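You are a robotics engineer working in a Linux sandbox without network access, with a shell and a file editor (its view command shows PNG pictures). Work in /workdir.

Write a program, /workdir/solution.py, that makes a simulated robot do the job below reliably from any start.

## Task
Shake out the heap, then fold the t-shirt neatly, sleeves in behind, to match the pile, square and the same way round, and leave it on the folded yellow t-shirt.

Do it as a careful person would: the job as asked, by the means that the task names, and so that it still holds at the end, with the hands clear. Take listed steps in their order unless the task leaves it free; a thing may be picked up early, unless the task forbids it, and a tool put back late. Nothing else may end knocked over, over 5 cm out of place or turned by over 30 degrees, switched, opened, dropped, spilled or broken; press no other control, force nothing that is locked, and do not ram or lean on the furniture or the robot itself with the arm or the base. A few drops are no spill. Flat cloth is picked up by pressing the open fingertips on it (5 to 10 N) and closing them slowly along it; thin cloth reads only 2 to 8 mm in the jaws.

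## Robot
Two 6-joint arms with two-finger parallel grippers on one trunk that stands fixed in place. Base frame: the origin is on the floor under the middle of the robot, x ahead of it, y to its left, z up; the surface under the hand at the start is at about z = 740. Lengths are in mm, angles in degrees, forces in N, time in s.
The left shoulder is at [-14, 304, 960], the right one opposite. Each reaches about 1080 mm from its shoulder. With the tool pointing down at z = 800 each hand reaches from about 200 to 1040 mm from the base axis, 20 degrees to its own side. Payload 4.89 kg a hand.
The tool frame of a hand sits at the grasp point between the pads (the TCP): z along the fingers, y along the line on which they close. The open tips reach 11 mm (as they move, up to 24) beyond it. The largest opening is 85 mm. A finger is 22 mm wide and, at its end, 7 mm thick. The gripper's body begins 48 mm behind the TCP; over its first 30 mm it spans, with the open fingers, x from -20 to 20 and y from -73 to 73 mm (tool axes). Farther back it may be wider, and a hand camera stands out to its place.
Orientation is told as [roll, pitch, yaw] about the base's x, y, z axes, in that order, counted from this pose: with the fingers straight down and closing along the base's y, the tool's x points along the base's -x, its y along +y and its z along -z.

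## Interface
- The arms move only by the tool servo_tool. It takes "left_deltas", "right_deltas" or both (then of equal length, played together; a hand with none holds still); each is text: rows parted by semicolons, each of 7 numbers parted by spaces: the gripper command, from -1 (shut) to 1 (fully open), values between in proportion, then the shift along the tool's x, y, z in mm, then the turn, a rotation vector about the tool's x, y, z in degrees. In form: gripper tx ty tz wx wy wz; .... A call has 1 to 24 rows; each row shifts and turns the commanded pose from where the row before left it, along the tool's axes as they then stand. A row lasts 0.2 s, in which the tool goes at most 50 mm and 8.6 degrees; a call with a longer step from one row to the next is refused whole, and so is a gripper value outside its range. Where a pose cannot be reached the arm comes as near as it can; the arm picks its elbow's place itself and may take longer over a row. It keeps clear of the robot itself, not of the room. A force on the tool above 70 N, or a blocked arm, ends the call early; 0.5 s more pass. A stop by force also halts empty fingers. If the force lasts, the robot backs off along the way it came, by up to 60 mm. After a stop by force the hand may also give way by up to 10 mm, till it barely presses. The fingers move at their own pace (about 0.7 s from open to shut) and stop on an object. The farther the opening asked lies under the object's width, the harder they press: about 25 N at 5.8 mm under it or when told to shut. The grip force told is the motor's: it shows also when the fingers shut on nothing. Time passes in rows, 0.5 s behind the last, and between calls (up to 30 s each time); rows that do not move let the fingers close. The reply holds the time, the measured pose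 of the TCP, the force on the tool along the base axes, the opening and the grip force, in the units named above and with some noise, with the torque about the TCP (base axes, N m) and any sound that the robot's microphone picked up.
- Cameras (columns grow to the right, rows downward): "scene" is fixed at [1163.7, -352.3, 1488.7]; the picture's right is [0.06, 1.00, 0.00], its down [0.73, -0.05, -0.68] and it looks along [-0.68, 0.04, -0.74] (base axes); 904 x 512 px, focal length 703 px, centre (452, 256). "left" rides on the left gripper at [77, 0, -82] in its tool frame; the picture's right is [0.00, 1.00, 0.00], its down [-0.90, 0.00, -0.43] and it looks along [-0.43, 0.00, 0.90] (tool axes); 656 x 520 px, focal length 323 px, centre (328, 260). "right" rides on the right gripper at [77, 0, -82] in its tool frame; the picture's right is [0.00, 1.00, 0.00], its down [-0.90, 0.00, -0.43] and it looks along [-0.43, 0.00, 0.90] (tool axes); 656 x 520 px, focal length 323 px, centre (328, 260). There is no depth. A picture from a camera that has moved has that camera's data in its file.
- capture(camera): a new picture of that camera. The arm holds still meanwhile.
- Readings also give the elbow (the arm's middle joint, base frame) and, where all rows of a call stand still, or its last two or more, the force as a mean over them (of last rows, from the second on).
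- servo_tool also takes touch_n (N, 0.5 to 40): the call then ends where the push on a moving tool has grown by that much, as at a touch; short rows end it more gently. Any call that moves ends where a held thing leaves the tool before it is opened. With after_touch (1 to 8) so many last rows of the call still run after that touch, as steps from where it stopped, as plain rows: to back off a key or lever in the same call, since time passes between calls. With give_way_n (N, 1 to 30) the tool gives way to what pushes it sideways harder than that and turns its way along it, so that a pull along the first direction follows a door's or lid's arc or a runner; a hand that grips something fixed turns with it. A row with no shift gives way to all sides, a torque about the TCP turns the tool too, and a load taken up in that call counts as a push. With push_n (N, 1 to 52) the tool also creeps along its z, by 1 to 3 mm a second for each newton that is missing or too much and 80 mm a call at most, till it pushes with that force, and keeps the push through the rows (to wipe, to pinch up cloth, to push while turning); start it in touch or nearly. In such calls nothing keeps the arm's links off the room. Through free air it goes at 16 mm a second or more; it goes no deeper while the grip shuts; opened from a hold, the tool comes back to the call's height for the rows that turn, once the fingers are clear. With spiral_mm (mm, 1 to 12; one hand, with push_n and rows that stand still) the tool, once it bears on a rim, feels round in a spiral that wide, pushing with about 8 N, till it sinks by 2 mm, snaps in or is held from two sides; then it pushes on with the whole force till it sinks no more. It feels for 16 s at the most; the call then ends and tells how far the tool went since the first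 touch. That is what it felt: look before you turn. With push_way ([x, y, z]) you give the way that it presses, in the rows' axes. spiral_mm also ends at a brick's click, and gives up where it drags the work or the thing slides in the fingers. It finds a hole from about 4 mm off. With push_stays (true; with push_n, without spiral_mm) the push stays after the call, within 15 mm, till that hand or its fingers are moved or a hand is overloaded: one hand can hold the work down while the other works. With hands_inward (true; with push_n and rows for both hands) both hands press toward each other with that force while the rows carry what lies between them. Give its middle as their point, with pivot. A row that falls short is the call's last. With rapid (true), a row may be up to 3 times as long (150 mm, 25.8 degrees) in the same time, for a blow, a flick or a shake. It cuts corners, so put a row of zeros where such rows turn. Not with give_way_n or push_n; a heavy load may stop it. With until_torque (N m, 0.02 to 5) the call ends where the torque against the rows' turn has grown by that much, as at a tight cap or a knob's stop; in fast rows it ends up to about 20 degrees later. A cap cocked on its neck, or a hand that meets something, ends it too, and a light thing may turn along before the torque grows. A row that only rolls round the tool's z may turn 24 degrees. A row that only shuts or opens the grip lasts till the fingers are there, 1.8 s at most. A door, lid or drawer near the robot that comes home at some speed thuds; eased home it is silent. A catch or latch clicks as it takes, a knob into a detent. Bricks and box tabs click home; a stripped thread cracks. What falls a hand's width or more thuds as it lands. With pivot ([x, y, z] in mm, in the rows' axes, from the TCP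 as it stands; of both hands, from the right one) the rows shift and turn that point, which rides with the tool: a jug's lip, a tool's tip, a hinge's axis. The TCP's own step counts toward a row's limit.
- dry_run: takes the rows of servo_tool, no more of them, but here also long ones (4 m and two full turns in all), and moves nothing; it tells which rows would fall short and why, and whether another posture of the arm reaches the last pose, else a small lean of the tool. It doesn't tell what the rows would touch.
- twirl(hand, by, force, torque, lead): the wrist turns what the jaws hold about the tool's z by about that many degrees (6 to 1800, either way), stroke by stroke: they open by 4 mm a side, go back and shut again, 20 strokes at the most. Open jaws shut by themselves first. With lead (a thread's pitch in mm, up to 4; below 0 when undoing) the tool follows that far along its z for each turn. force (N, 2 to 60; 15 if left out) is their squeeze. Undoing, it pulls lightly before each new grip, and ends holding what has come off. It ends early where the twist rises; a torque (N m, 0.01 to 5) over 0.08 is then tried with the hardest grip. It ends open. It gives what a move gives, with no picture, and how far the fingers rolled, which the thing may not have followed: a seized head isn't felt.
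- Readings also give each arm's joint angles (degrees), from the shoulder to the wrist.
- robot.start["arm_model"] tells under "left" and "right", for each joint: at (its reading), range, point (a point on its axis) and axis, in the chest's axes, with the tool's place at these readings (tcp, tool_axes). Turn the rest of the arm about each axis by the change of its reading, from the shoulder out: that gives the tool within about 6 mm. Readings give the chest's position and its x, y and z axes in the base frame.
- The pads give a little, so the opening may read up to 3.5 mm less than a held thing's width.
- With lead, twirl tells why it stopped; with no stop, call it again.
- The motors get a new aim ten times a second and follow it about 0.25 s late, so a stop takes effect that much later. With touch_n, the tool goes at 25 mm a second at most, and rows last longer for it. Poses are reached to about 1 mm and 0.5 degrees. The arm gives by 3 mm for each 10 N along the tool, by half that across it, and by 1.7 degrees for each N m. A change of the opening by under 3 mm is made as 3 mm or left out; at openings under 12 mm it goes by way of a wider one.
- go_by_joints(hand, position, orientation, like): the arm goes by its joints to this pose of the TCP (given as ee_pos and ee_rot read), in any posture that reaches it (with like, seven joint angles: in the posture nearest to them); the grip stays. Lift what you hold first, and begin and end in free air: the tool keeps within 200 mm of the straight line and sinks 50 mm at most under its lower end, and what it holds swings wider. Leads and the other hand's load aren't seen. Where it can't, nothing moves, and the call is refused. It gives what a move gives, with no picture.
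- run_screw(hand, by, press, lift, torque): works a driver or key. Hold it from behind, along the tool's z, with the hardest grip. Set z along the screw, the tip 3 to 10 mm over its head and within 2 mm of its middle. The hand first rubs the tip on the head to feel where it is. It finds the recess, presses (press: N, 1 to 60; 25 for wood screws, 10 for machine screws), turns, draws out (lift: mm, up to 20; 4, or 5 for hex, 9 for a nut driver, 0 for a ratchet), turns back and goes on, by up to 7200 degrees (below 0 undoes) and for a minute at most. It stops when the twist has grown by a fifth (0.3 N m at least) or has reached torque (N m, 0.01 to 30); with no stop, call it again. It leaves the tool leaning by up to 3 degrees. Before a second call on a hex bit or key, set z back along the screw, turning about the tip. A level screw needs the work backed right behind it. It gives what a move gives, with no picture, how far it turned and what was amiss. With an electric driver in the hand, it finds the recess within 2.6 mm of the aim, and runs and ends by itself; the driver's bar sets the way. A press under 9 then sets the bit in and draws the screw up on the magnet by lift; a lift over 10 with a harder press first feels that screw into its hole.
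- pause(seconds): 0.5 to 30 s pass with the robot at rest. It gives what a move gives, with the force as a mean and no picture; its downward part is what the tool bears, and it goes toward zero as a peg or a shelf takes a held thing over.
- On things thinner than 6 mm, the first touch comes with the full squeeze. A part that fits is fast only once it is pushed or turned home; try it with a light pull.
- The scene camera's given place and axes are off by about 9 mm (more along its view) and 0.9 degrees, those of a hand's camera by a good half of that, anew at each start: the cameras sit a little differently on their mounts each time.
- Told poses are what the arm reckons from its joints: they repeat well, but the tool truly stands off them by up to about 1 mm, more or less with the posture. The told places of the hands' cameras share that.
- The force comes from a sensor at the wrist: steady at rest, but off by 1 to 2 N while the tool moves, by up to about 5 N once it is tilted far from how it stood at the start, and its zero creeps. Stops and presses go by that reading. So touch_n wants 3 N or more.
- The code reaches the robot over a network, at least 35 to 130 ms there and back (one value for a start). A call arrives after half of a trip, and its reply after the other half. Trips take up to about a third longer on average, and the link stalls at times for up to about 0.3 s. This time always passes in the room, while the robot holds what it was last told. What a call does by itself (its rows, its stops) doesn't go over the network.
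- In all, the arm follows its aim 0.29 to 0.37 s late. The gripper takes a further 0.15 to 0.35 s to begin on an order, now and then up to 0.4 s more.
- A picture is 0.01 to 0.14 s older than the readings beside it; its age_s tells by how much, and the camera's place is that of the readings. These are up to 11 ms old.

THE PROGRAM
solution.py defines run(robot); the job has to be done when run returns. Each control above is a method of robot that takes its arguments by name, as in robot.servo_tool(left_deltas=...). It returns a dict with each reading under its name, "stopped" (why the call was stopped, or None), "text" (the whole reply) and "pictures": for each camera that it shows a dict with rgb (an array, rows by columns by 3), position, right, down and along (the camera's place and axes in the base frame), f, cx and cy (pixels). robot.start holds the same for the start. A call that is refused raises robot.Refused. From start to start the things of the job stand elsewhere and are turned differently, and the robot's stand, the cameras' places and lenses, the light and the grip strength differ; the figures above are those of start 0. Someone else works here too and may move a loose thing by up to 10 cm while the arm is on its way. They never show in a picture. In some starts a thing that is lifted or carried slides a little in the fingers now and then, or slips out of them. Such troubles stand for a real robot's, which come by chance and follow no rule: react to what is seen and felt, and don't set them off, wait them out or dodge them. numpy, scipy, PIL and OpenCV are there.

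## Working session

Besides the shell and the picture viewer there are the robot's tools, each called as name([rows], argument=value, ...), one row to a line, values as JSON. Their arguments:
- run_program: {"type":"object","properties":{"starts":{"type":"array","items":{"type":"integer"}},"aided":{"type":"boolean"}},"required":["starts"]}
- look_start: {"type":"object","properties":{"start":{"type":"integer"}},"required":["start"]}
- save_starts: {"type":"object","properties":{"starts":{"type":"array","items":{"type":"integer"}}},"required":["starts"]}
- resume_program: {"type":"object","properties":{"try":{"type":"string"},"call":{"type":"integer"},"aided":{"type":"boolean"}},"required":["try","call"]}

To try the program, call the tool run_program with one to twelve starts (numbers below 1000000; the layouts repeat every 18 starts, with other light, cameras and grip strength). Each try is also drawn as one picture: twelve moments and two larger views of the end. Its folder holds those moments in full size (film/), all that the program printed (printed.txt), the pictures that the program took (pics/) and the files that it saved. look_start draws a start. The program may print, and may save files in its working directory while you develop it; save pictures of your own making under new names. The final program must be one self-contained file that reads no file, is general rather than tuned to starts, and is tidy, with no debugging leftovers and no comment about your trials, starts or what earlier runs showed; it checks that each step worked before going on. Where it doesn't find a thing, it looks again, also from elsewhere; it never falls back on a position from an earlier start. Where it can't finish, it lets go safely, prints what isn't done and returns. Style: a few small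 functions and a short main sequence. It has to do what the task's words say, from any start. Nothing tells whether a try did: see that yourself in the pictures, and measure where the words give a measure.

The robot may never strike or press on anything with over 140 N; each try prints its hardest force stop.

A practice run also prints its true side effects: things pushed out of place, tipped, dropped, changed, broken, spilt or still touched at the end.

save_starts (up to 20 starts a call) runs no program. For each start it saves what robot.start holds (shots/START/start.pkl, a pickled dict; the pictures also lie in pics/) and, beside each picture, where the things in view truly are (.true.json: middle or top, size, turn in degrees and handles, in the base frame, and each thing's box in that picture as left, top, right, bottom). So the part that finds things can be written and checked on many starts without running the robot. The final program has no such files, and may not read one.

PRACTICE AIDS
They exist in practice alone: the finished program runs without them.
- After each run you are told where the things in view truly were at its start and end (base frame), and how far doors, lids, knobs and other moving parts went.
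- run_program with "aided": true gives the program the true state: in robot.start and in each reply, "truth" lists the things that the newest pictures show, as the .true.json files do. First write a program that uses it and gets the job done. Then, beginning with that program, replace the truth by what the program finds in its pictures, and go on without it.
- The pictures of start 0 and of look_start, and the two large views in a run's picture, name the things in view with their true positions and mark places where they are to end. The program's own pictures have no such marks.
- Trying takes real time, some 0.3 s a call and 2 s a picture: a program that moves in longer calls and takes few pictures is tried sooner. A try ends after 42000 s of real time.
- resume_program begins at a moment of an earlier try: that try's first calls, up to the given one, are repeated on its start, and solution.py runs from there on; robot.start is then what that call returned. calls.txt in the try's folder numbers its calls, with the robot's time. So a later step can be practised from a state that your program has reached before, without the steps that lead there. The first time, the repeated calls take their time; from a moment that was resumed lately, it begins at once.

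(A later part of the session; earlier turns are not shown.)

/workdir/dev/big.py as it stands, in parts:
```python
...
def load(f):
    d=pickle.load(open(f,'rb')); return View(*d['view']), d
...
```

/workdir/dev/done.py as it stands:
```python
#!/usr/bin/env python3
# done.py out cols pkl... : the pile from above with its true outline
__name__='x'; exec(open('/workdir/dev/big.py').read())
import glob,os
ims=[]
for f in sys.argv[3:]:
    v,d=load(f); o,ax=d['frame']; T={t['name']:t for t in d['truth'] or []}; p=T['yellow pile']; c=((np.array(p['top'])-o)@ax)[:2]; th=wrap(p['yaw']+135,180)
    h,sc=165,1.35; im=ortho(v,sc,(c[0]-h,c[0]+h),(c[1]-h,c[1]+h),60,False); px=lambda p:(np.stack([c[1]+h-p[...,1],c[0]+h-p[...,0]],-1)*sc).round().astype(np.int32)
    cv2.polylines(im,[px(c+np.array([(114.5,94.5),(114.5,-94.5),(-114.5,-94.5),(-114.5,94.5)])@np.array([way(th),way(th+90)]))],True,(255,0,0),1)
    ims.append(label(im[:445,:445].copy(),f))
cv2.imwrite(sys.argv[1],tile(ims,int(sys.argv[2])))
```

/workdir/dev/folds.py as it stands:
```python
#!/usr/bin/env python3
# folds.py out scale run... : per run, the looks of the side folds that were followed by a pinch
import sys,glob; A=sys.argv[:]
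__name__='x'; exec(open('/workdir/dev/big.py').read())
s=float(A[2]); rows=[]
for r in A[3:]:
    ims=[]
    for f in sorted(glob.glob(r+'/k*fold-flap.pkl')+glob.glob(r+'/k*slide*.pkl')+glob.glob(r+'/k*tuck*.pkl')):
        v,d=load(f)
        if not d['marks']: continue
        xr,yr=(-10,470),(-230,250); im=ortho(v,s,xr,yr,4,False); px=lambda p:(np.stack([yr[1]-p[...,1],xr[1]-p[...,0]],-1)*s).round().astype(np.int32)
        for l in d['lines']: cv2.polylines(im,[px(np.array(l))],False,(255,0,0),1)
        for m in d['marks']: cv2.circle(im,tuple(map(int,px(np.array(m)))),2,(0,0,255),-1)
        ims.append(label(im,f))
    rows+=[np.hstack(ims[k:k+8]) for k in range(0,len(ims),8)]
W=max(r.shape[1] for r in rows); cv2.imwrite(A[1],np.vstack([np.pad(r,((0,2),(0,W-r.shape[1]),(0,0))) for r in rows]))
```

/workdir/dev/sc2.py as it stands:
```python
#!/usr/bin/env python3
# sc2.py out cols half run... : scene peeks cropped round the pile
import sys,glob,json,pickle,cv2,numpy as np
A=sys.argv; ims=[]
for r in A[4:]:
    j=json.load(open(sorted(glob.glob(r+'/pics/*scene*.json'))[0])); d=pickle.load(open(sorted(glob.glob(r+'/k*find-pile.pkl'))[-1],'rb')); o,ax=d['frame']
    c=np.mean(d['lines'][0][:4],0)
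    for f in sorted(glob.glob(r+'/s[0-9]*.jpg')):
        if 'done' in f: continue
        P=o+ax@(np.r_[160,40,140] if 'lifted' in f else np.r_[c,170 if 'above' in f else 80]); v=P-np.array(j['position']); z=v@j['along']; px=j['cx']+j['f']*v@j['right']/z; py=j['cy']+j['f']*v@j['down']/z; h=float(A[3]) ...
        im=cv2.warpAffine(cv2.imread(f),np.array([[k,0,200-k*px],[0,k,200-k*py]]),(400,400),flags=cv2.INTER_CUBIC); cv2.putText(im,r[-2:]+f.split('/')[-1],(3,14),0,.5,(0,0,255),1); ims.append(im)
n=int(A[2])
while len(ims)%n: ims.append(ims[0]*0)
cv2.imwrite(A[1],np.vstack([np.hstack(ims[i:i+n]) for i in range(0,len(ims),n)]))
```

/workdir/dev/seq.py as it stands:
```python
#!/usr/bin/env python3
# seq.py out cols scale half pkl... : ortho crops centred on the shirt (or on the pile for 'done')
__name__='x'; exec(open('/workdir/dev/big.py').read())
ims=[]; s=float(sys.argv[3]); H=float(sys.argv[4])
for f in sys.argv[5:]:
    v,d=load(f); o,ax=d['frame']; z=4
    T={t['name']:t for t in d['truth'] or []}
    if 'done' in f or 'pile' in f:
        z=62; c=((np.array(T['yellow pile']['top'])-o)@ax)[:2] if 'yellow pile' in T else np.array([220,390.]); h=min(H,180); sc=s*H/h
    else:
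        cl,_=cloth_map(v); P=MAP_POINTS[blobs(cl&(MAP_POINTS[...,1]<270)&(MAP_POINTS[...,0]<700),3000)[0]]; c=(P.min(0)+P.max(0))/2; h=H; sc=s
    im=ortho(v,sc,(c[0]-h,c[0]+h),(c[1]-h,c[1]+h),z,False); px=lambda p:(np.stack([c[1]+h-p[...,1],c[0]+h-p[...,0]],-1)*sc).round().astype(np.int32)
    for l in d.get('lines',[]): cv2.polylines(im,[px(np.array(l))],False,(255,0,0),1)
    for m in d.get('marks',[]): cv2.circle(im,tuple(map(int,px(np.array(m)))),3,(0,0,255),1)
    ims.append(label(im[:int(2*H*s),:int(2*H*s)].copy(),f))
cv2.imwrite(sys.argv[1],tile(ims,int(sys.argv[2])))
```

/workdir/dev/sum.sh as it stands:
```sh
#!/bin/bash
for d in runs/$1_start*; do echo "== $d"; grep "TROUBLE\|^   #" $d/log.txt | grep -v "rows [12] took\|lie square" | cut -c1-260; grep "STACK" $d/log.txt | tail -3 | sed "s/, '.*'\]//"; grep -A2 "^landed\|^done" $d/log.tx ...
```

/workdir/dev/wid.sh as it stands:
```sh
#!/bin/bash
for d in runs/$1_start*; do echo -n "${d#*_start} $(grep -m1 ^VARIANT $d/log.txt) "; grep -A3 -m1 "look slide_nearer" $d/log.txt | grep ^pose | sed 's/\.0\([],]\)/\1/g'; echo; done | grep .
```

```bash
cd /workdir; dev/wid.sh 022; dev/sum.sh 022
```

```text
0 VARIANT A 0 pose [221.8   2.8 354.4] widths [[-60, 88], [-68, 95], [-76, 94], [-76, 83], [-71, 79]]
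1 VARIANT B 1 pose [216.  -12.4  -1.8] widths [[-63, 71], [-90, 77], [-93, 77], [-89, 76], [-81, 75]]
10 VARIANT C 1 pose [241.8  17.5 354. ] widths [[-74, 87], [-89, 81], [-90, 74], [-80, 73], [-69, 57]]
11 VARIANT D 2 pose [238.8   2.8 354.8] widths [[-66, 75], [-78, 86], [-86, 92], [-88, 84], [-86, 78]]
2 VARIANT C 2 pose [240.4 -26.1 345.2] widths [[-73, 39], [-71, 72], [-71, 86], [-68, 86], [-60, 67]]
3 VARIANT D 0 pose [230.6 -33.6   1.2] widths [[-73, 74], [-88, 80], [-102, 85], [-92, 82], [-68, 79]]
4 VARIANT A 1 pose [227.8  -1.8 356.9] widths [[-81, 74], [-90, 74], [-95, 74], [-92, 74], [-82, 75]]
5 VARIANT B 2 pose [200.3  20.6 356.3] widths [[-47, 95], [-61, 96], [-68, 94], [-73, 89], [-73, 84]]
6 VARIANT C 0 pose [220.3   5.3 354.8] widths [[-64, 75], [-66, 75], [-77, 69], [-86, 69], [-81, 64]]
7 VARIANT D 1 
8 VARIANT A 2 
9 VARIANT B 0 pose [244.4 -10.8 349.7] widths [[-106, 44], [-99, 61], [-82, 67], [-81, 71], [-71, 75]]
== runs/022_start0
STACK ['see_pile' [182.1 367.6] 8.1 [183.6 224.6] out 1 print 1060.0 [ -0.8 -49.1]
STACK ['see_packet' [177.2  10.3] -98.1 [176.8 227.1] out 8 print 1588.0 [  4.4 -48.6]
STACK ['see_pile' [185.4 364.2] 6.1 [211.  227.7] out 8 print 1576.0 [  5.1 -56.3]
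      ONPILE hem [[73, 54, 19], [74, -72, 13]] slv [[58, 7, 8], [38, 52, 8]] neck [95, -8, 3] corners [[-106, 76, 10], [-108, -89, 20], [76, -115, 1], [79, 97, 6]] thick 35.0
above          #222 t=424.8 | l [206. 317. 300.] F[ 0.2  2.1 -1.7] w6.7 | r [212. 422. 318.] F[ 1.2 -1.8 -0.9] w6.4
put            #226 t=429.2 | l [ 86. 292.  83.] F[-0.4 -0.  -0.2] w6.7 | r [ 76. 406.  88.] F[ 0.2 -1.1  0.4] w6.4
== runs/022_start1
STACK ['see_pile' [214.2 367.5] 9.5 [183.1 223.9] out 2 print 972.0 [ -0.3 -47.2]
STACK ['see_packet' [155.5  16.1] -92.7 [168.8 222.7] out 11 print 1628.0 [ -2.8 -50. ]
STACK ['see_pile' [206.9 360.5] 6.1 [191.2 222.4] out 16 print 956.0 [ -9.1 -60.4]
      ONPILE hem [[-3, 44, 6], [10, -58, 24]] slv [[-6, -9, 5], [-35, 78, 11]] neck [49, -11, 1] corners [[-120, 74, 13], [-112, -75, 15], [38, -112, 14], [43, 83, 4]] thick 61.0
above          #156 t=288.4 | l [216. 315. 294.] F[-1.6  0.4 -1.1] w7.6 | r [220. 418. 316.] F[-0.5 -1.5  0.5] w7.2
put            #160 t=293.2 | l [120. 290.  81.] F[-0.3  0.1  0.2] w7.2 | r [108. 403.  87.] F[ 0.3 -1.4  3. ] w7.2
== runs/022_start10
STACK ['see_pile' [200.4 391.4] 14.0 [185.3 226.5] out 2 print 972.0 [ -0.5 -47.5]
STACK ['see_packet' [159.3  17. ] -97.6 [174.1 228.6] out 2 print 1892.0 [ -9.7 -54.3]
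STACK ['see_pile' [197.5 384. ] 13.8 [195.  230.5] out 9 print 1364.0 [-18.8 -59.6]
      ONPILE hem [[79, 11, 4], [64, -86, 5]] slv [[20, -13, 5], [-43, 42, 10]] neck [67, 6, 10] corners [[-119, 72, 23], [-118, -77, 13], [56, -105, 1], [66, 70, 4]] thick 44.0
above          #224 t=436.9 | l [219. 342. 299.] F[-3.7  0.8 -1.3] w8.0 | r [212. 442. 320.] F[ 0.8 -0.8  0.1] w8.3
put            #228 t=441.6 | l [112. 306.  84.] F[-1.8  0.3 -0.1] w8.0 | r [ 91. 418.  89.] F[ 1.1 -0.1  0.5] w8.3
== runs/022_start11
STACK ['see_pile' [222.  400.6] 5.8 [182.7 224.1] out 3 print 864.0 [  0.5 -46. ]
STACK ['see_packet' [166.1  22.6] -92.7 [176.4 218.1] out 13 print 1640.0 [  7.9 -47.5]
STACK ['see_pile' [213.8 386.9] 4.8 [211.8 231.2] out 10 print 1680.0 [ -0.2 -56.2]
      ONPILE hem [[49, 21, 15], [48, -51, 17]] slv [[32, -15, 5], [-28, 57, 5]] neck [98, -13, 1] corners [[-71, 71, 14], [-48, -100, 46], [78, -112, 7], [86, 80, 5]] thick 65.0
      ONPILE hem [[46, 22, 13], [43, -53, 18]] slv [[31, -14, 5], [-30, 57, 8]] neck [85, -9, 1] corners [[-124, 72, 18], [-107, -98, 20], [68, -109, 15], [73, 84, 7]] thick 39.0
above          #216 t=428.7 | l [211. 333. 298.] F[-2.9 -1.1  2.4] w6.1 | r [216. 459. 318.] F[ 1.  -0.6 -0.3] w8.2
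put            #220 t=433.1 | l [124. 317.  79.] F[-1.   0.3  3.7] w6.1 | r [117. 454.  87.] F[ 1.4 -0.3  0.3] w8.2
== runs/022_start2
TROUBLE Missed the fingers closed on nothing ['pinch', 'fold_in_half', 'until_gripped', 'fold']
STACK ['see_pile' [225.9 391.4] 4.8 [179.9 220.9] out 2 print 1040.0 [ -0.9 -49.5]
STACK ['see_packet' [158.   -4.3] -86.2 [176.1 232.6] out 5 print 1412.0 [  1.9 -56.6]
STACK ['see_pile' [216.9 381.1] 1.2 [188.8 220.7] out 20 print 1340.0 [-11.5 -63.7]
      ONPILE hem [[10, 46, 1], [19, -102, 0]] slv [[-5, 26, 4], [-19, 29, 33]] neck [45, -9, 1] corners [[-47, 65, 34], [-36, -121, 8], [60, -90, 6], [53, 62, 2]] thick 73.0
      ONPILE hem [[3, 49, 1], [16, -102, -1]] slv [[-12, 29, 6], [-64, 28, 33]] neck [46, -4, 1] corners [[-117, 67, 22], [-110, -86, 11], [54, -90, 6], [46, 70, 2]] thick 60.0
above          #182 t=345.2 | l [209. 322. 301.] F[0.1 0.4 0.1] w7.2 | r [219. 450. 321.] F[ 0.6 -0.6  0. ] w8.4
put            #186 t=349.8 | l [128. 311.  82.] F[ 0.4 -0.2  1.2] w7.2 | r [123. 447.  90.] F[ 2.  -0.7  0.7] w8.4
== runs/022_start3
   #47 servo_tool ['hooked', 'stretch_and_shake', 'hooked'] rows 14 took 3.6 STOP stopped in row 10 (right hand): the held thing left the tool; the commanded pose is now the measured one
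TROUBLE Trouble the cloth slipped out of a hand ['check_hold', 'stretch_and_shake', 'lay_by_corners', 'spread']
TROUBLE Missed the fingers closed on nothing ['pinch', 'fold_in_half', 'until_gripped', 'fold']
STACK ['see_pile' [202.9 383.6] -9.7 [182.5 225.2] out 2 print 1072.0 [ -1.8 -49.5]
STACK ['see_packet' [169.1   7.8] -92.2 [184.9 216.3] out 9 print 1352.0 [  4.5 -37.7]
STACK ['see_pile' [194.5 377.7] -14.6 [199.6 223.2] out 4 print 1468.0 [  1.7 -56.5]
      ONPILE hem [[41, 71, 11], [26, -107, 5]] slv [[-39, -54, 11], [50, 61, 18]] neck [96, -18, 1] corners [[-102, -102, 21], [90, -94, 8], [93, 78, 16], [-110, 90, 15]] thick 43.0
above          #196 t=368.9 | l [207. 321. 301.] F[-0.5  2.3 -1.5] w7.0 | r [244. 424. 318.] F[-0.9 -0.9 -0.7] w6.6
put            #200 t=373.5 | l [ 88. 342.  80.] F[-0.8  2.  -1.3] w6.6 | r [113. 452.  85.] F[ 0.  -0.7 -0.7] w6.6
== runs/022_start4
STACK ['see_pile' [192.9 360.6] 7.6 [181.5 222.2] out 2 print 1004.0 [ -0.3 -48.7]
STACK ['see_packet' [155.5   1. ] -90.0 [177. 226.] out 7 print 1660.0 [ -3.6 -56. ]
STACK ['see_pile' [190.7 359.5] 7.4 [202.3 229. ] out 10 print 1408.0 [ -6.9 -59.1]
      ONPILE hem [[106, 43, 7], [42, -50, 10]] slv [[45, 14, 13], [-2, 44, 8]] neck [90, -8, 1] corners [[-46, 76, 20], [-19, -92, 38], [91, -102, 6], [95, 86, 8]] thick 72.0
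      ONPILE hem [[104, 42, 9], [23, -47, 17]] slv [[25, 15, 20], [-11, 41, 9]] neck [68, 0, 7] corners [[-117, 75, 28], [-114, -89, 22], [50, -107, 20], [95, 85, 9]] thick 44.0
above          #198 t=386.9 | l [214. 308. 299.] F[-2.1  2.3 -2.2] w7.2 | r [220. 412. 319.] F[-0.8 -0.1 -0.8] w6.8
put            #202 t=391.5 | l [ 97. 286.  84.] F[ 0.1  1.4 -2.1] w7.2 | r [ 89. 400.  90.] F[0.1 1.4 0.2] w6.8
== runs/022_start5
   #151 DRY right hand would fall short: row 2, 3 (row 2: the arm would meet the other arm; short by 10.0 mm and 4.0 degrees; another posture of the arm reaches the last pose)
STACK ['see_pile' [211.7 374.3] 21.3 [184.5 224.5] out 2 print 1048.0 [ -0.6 -49.1]
STACK ['see_packet' [171.4   2.4] -86.2 [173.3 229.5] out 7 print 1612.0 [  1.  -54.2]
STACK ['see_pile' [214.3 365.9] 22.2 [218.  226.9] out 18 print 1584.0 [-15.1 -57.5]
      ONPILE hem [[71, 44, 5], [54, -105, -30]] slv [[36, -33, 4], [17, 51, 8]] neck [89, -7, 1] corners [[-123, 77, 26], [-105, -84, 24], [65, -132, 3], [74, 94, 7]] thick 48.0
above          #148 t=272.4 | l [214. 311. 304.] F[-0.7  2.   2.1] w5.5 | r [190. 432. 317.] F[ 0.1 -1.8  0.2] w6.4
put            #153 t=277.5 | l [139. 268.  83.] F[0.9 0.6 1.9] w4.9 | r [ 99. 400.  91.] F[ 0.4 -0.4  1.4] w6.4
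== runs/022_start6
STACK ['see_pile' [236.1 398.9] -22.8 [181.9 222.3] out 2 print 1036.0 [ -0.3 -47.3]
STACK ['see_packet' [152.8  17.5] -84.1 [160.5 205.8] out 11 print 1380.0 [ -5.7 -49.6]
STACK ['see_pile' [237.6 394.8] -32.8 [199.9 227.8] out 11 print 1124.0 [  9.2 -61.9]
      ONPILE hem [[123, 42, 1], [91, -49, 20]] slv [[-52, -37, 13], [-65, 37, 9]] neck [66, -19, 6] corners [[-99, -85, 15], [94, -109, -4], [109, 83, -1], [-103, 64, 19]] thick 52.0
above          #218 t=421.8 | l [215. 337. 302.] F[0.3 2.5 1.7] w6.0 | r [275. 431. 318.] F[-0.9 -1.2  0.5] w5.2
put            #222 t=426.2 | l [116. 382.  80.] F[0.2 1.5 2.2] w5.5 | r [166. 485.  85.] F[ 0.8 -0.7  1. ] w4.8
== runs/022_start7
STACK ['see_pile' [217.2 382.2] -15.3 [180.6 220.8] out 2 print 1076.0 [ -1.3 -48.5]
STACK ['see_pile' [217.6 382.4] -15.4 [181.9 223.8] out 2 print 1044.0 [ -0.5 -48.9]
== runs/022_start8
STACK ['see_pile' [182.2 389.3] -6.7 [178.4 217.9] out 3 print 960.0 [  0.1 -46.7]
STACK ['see_pile' [182.  388.8] -5.7 [178.4 219.9] out 2 print 920.0 [ -1.1 -46.1]
== runs/022_start9
STACK ['see_pile' [181.6 405.9] -3.4 [180.7 223.5] out 2 print 948.0 [ -1.3 -48.7]
STACK ['see_packet' [147.5   9.8] -93.8 [174.  224.3] out 3 print 1196.0 [ -8.4 -61. ]
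STACK ['see_pile' [180.3 400.3] -4.5 [191.5 215.9] out 3 print 1212.0 [ -8.4 -57. ]
      ONPILE hem [[52, 26, 12], [122, -63, -16]] slv [[51, 30, 27], [15, 66, 13]] neck [120, -14, -23] corners [[-35, 67, 6], [11, -101, 2], [126, -84, -12], [98, 86, -14]] thick 68.0
      ONPILE hem [[34, 24, 18], [98, -68, 7]] slv [[6, 34, 25], [-11, 66, 13]] neck [78, -8, 5] corners [[-100, -86, 12], [95, -99, 2], [68, 89, 9], [-111, 76, 21]] thick 45.0
above          #166 t=308.3 | l [195. 347. 304.] F[-1.1  0.3 -1. ] w6.0 | r [221. 450. 321.] F[-0.5 -0.5  0. ] w6.4
put            #170 t=312.8 | l [ 72. 351.  83.] F[-1.2  0.2 -0.7] w6.0 | r [ 87. 463.  89.] F[-1.6 -0.6  1. ] w6.0
```

```bash
cd /workdir && python3 dev/done.py dev/v.png 4 $(for n in 0 4 1 5 9 2 6 10 3 11; do ls runs/022_start$n/k*lies-neatly.pkl 2>/dev/null | tail -1; done) && python3 dev/seq.py dev/v2.png 4 0.85 250 $(for n in 0 4 1 5 9 2 6 10 3 11; do ls runs/022_start$n/k*slide-nearer.pkl 2>/dev/null | head -1; done); for d in runs/022_start*; do tail -3 $d/log.txt | grep -o "t=[0-9.]* wall=[0-9]*" | tail -1; done
```

```text
t=438.6 wall=5657
t=304.1 wall=4531
t=452.3 wall=5786
t=444.6 wall=5480
t=361.4 wall=5234
t=383.8 wall=5507
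t=402.3 wall=5476
t=289.6 wall=4283
t=437.8 wall=5882
t=323.6 wall=4774
```

View /workdir/dev/v.png

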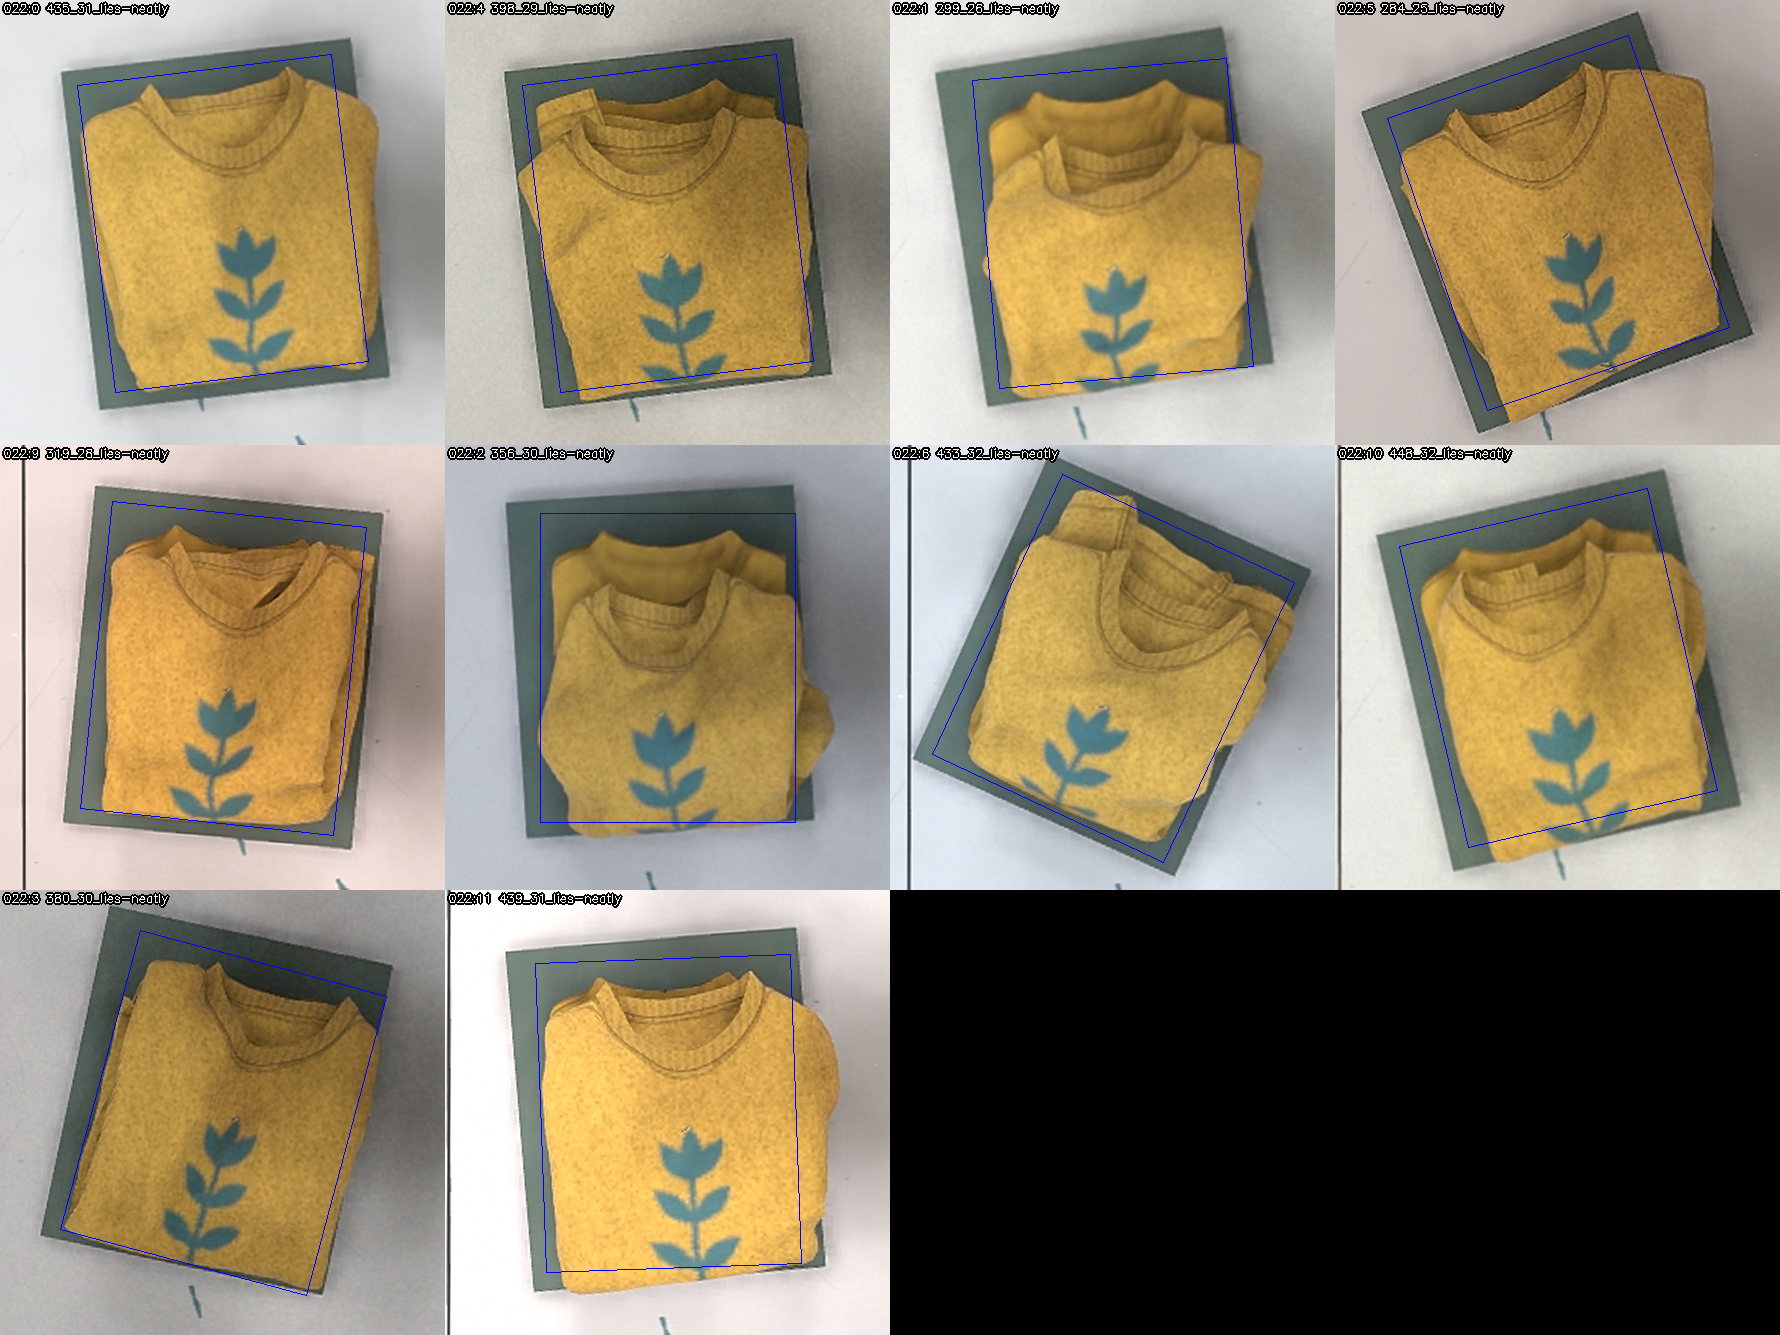

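View /workdir/dev/v2.png

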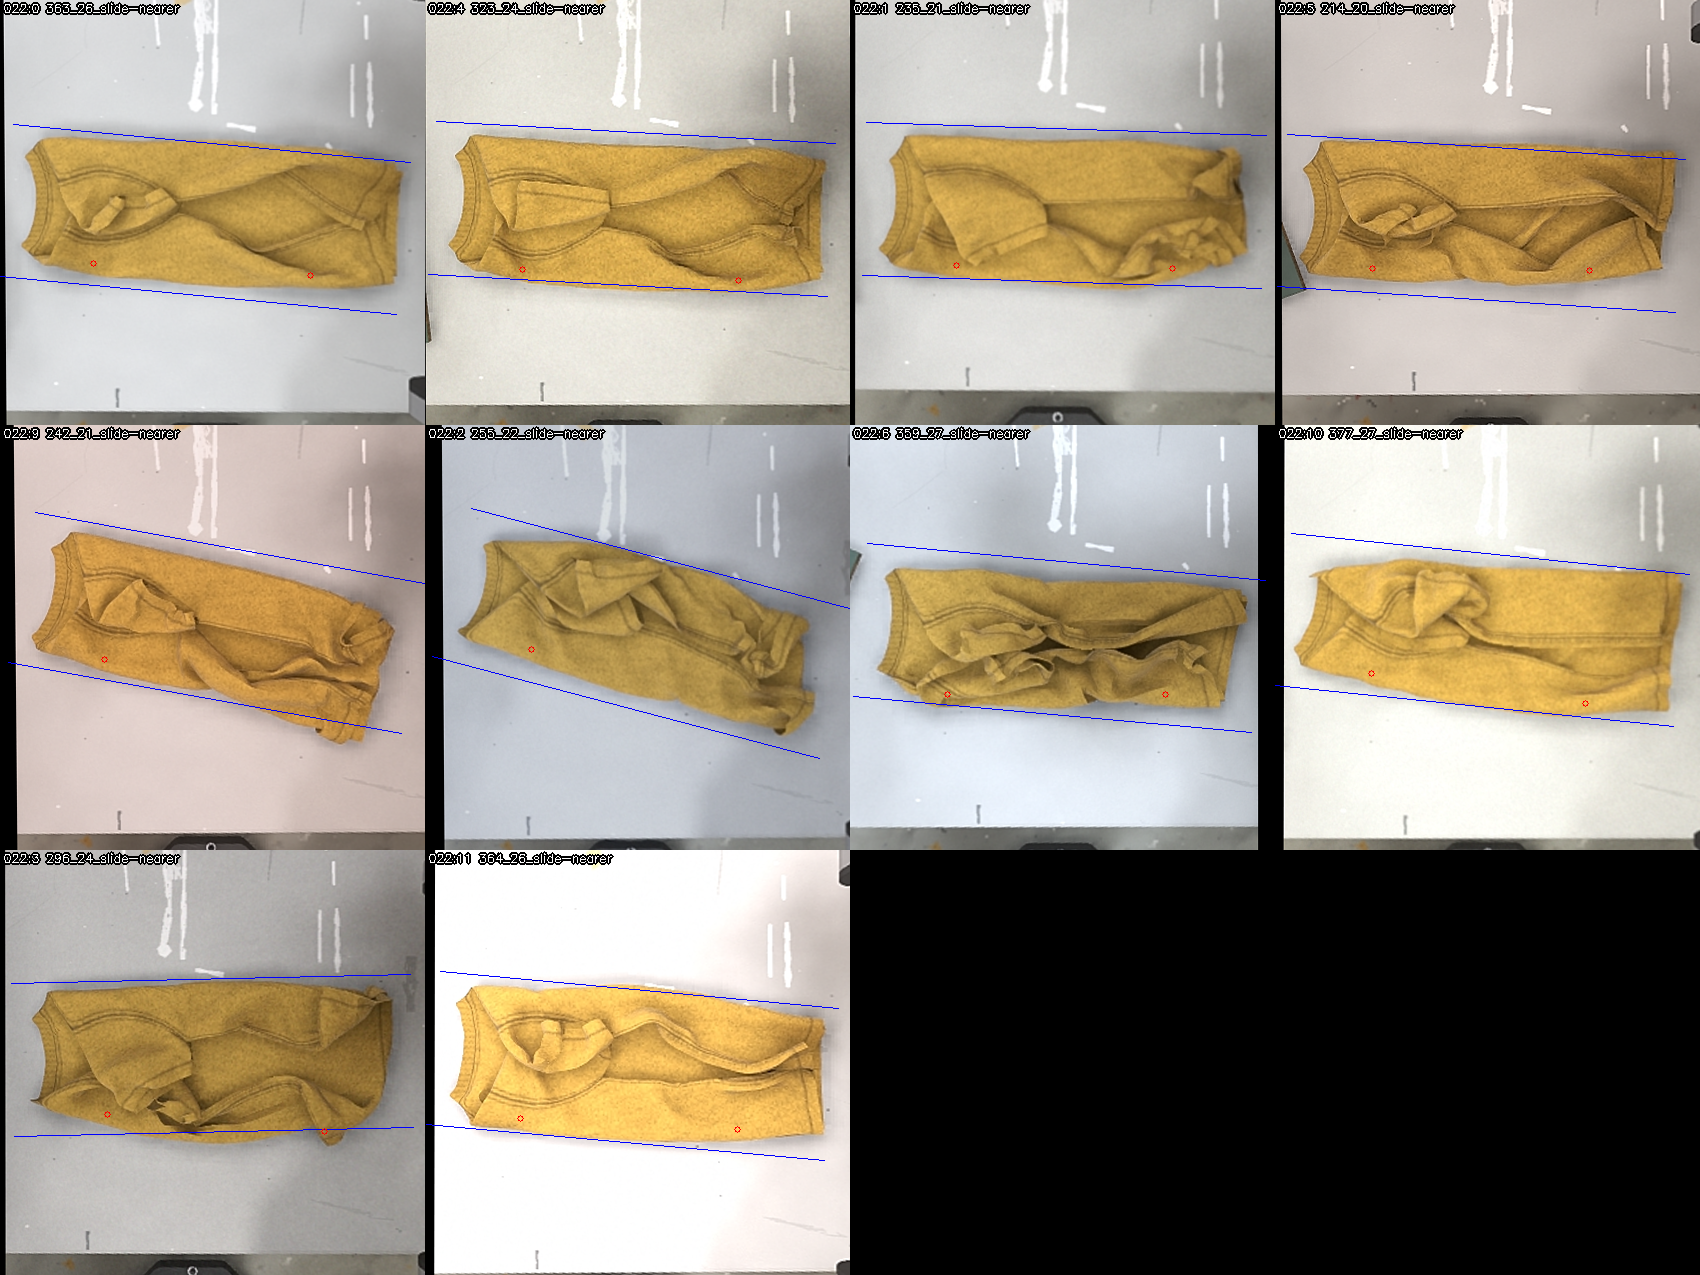

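```bash
cd /workdir && python3 dev/sc2.py dev/v.png 5 200 runs/022_start{0,4,1,5,9,2,6,10,3,11} && python3 dev/seq.py dev/v2.png 5 1.1 150 $(for n in 0 4 1 5 9 2 6 10 3 11; do ls runs/022_start$n/k*see-packet.pkl 2>/dev/null | tail -1; done); python3 - <<'EOF'
import pickle,glob
for n in (0,3,9):
  d=pickle.load(open(sorted(glob.glob(f'/workdir/runs/022_start{n}/k*lies-neatly.pkl'))[-1],'rb'))
  for t in d['truth'][:3 if n==0 else 2][(n>0):]: print({k:v for k,v in t.items() if k not in('box','own_corners')})
EOF
```

```text
{'name': 'yellow pile', 'top': [808.0, -281.0, 791.0], 'size': [200.0, 200.0], 'yaw': -128.0}
{'name': 'yellow printed t-shirt', 'centre': [795.0, -280.0, 803.0], 'corners': [[771.0, -156.0, 801.0], [668.0, -285.0, 811.0], [797.0, -418.0, 792.0], [930.0, -253.0, 797.0]], 'top_z': 826.0, 'lies_open': 0.29, 'neck': [878.0, -346.0, 794.0]}
{'name': 'folded yellow t-shirt', 'centre': [801.0, -282.0, 780.0], 'size': [189.0, 229.0, 21.0], 'yaw': -127.0, 'tilt': 0, 'foot_top_z': [770.0, 791.0]}
{'name': 'yellow printed t-shirt', 'centre': [810.0, -283.0, 807.0], 'corners': [[683.0, -257.0, 812.0], [786.0, -419.0, 799.0], [936.0, -336.0, 807.0], [845.0, -154.0, 806.0]], 'top_z': 834.0, 'lies_open': 0.28, 'neck': [854.0, -386.0, 792.0]}
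{'name': 'yellow printed t-shirt', 'centre': [822.0, -248.0, 806.0], 'corners': [[704.0, -235.0, 803.0], [817.0, -395.0, 793.0], [946.0, -256.0, 800.0], [823.0, -125.0, 812.0]], 'top_z': 836.0, 'lies_open': 0.25, 'neck': [877.0, -325.0, 796.0]}
```

View /workdir/dev/v.png

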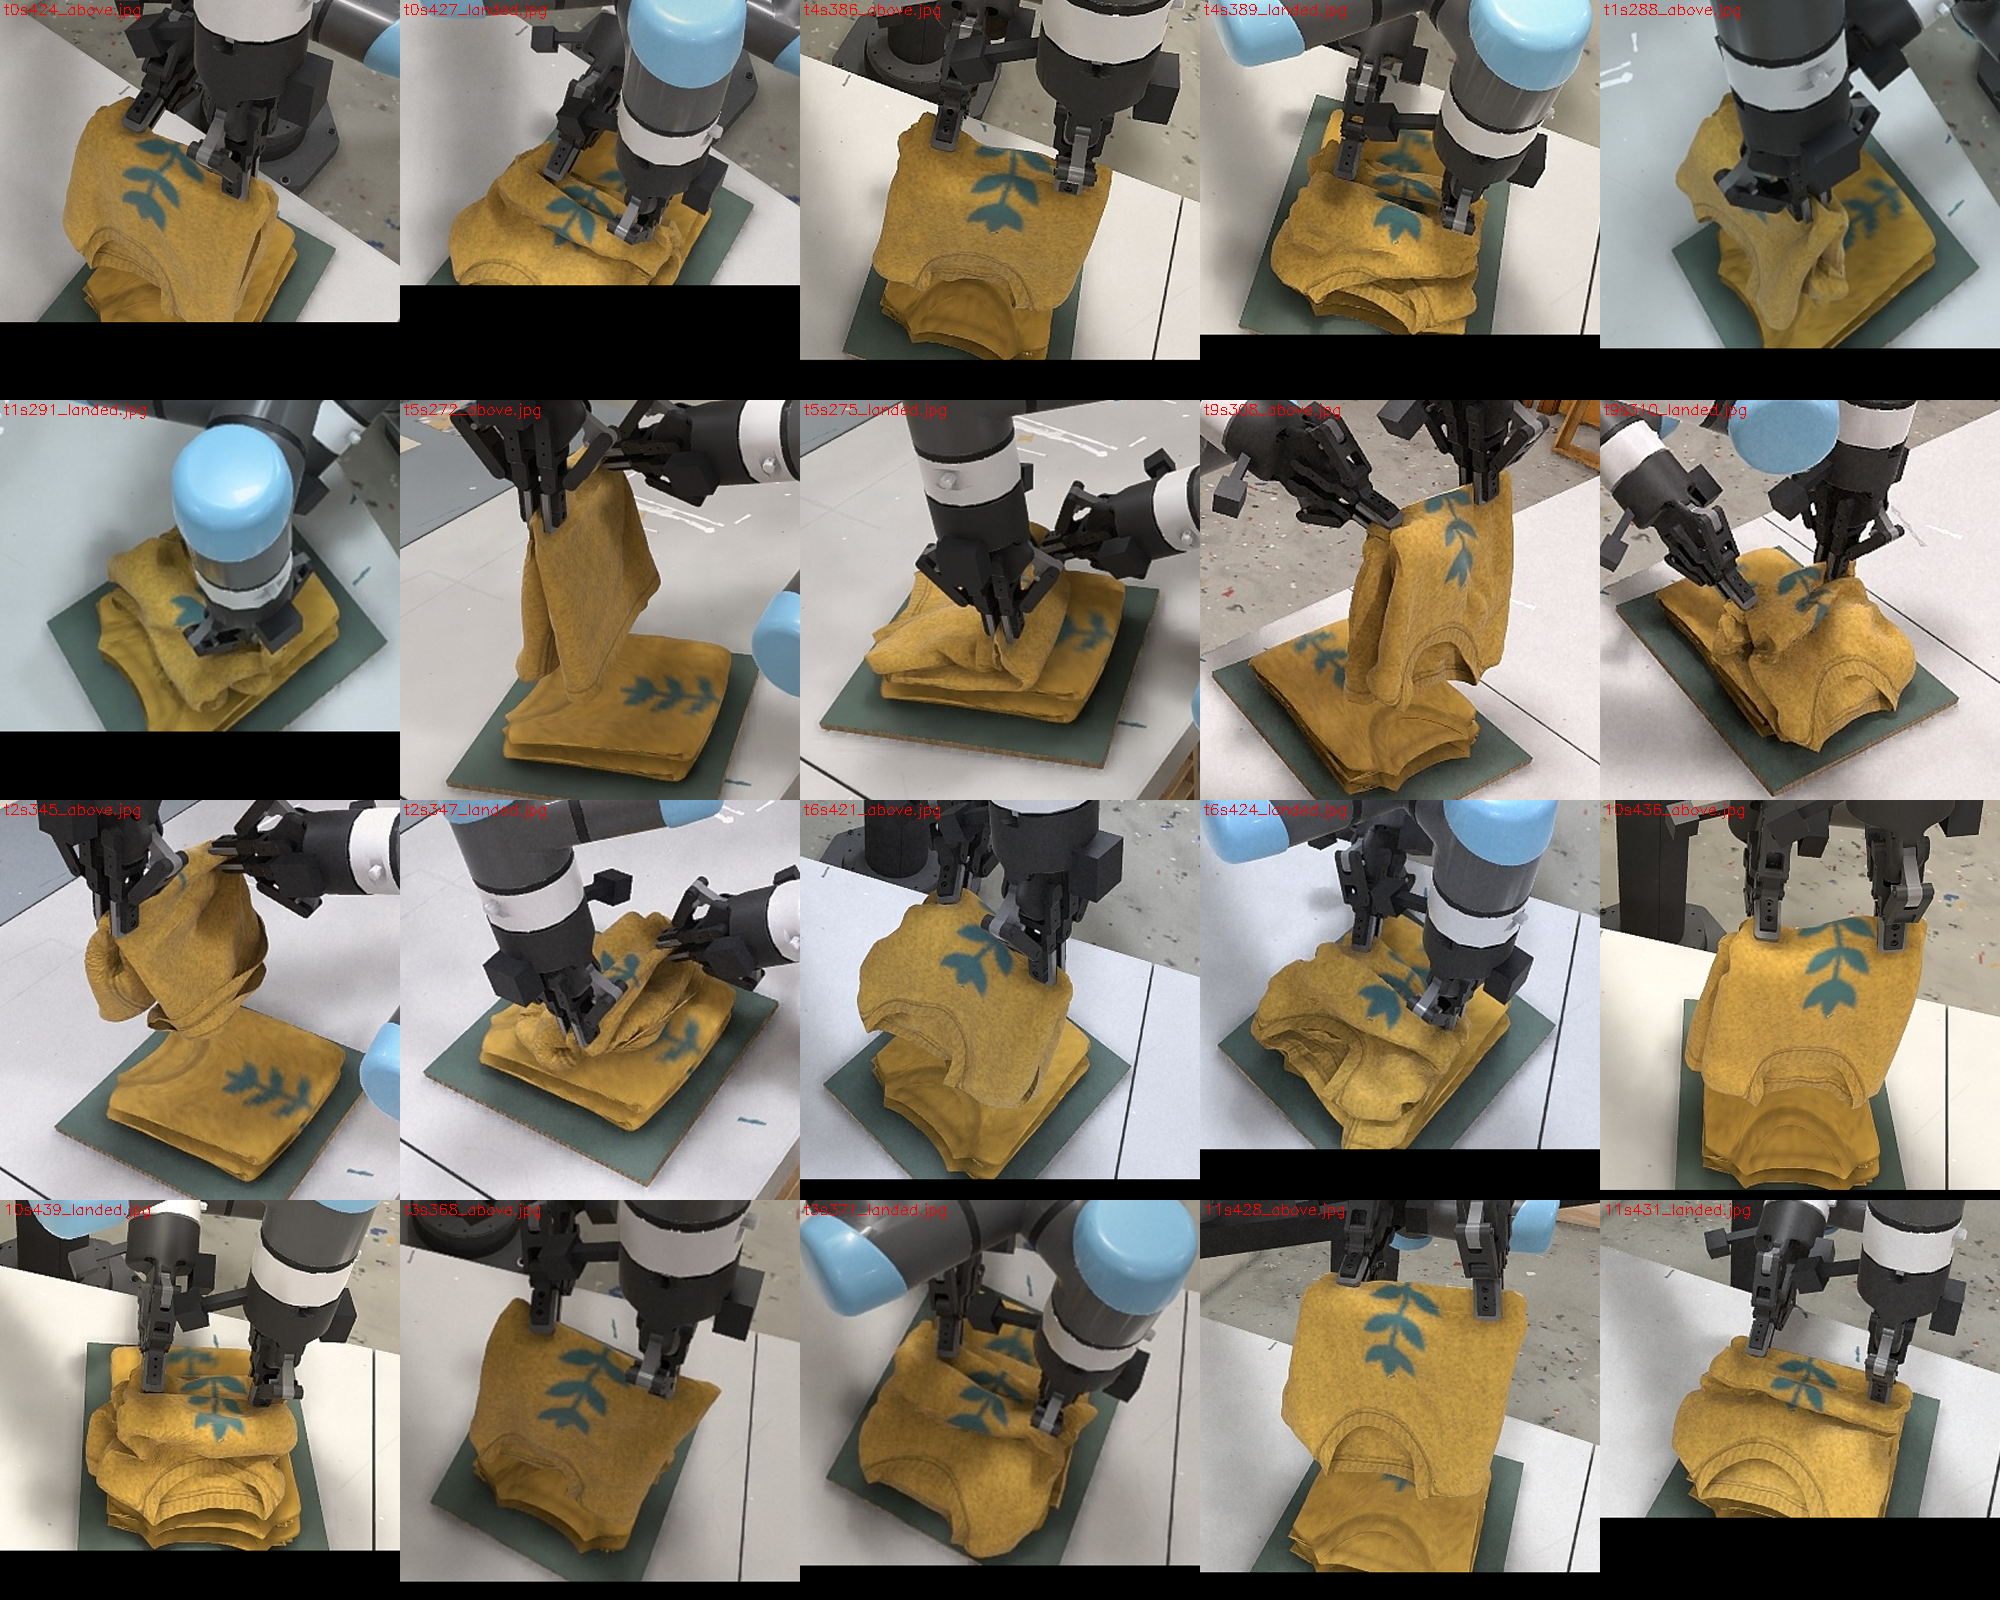

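View /workdir/dev/v2.png

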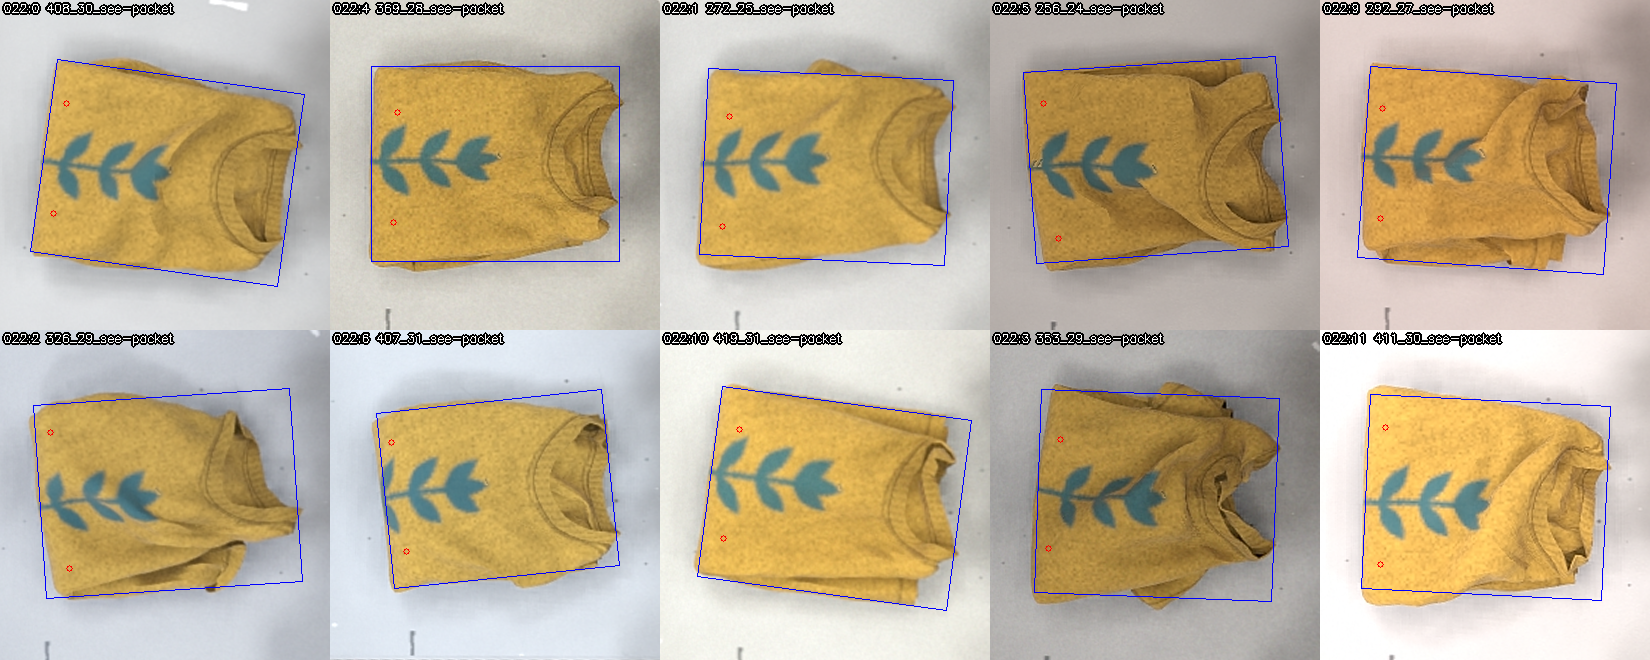

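```bash
cd /workdir && python3 dev/folds.py dev/v.png 0.6 runs/022_start{0,4,1,5,9,11,10}
```

```text
(no output)
```

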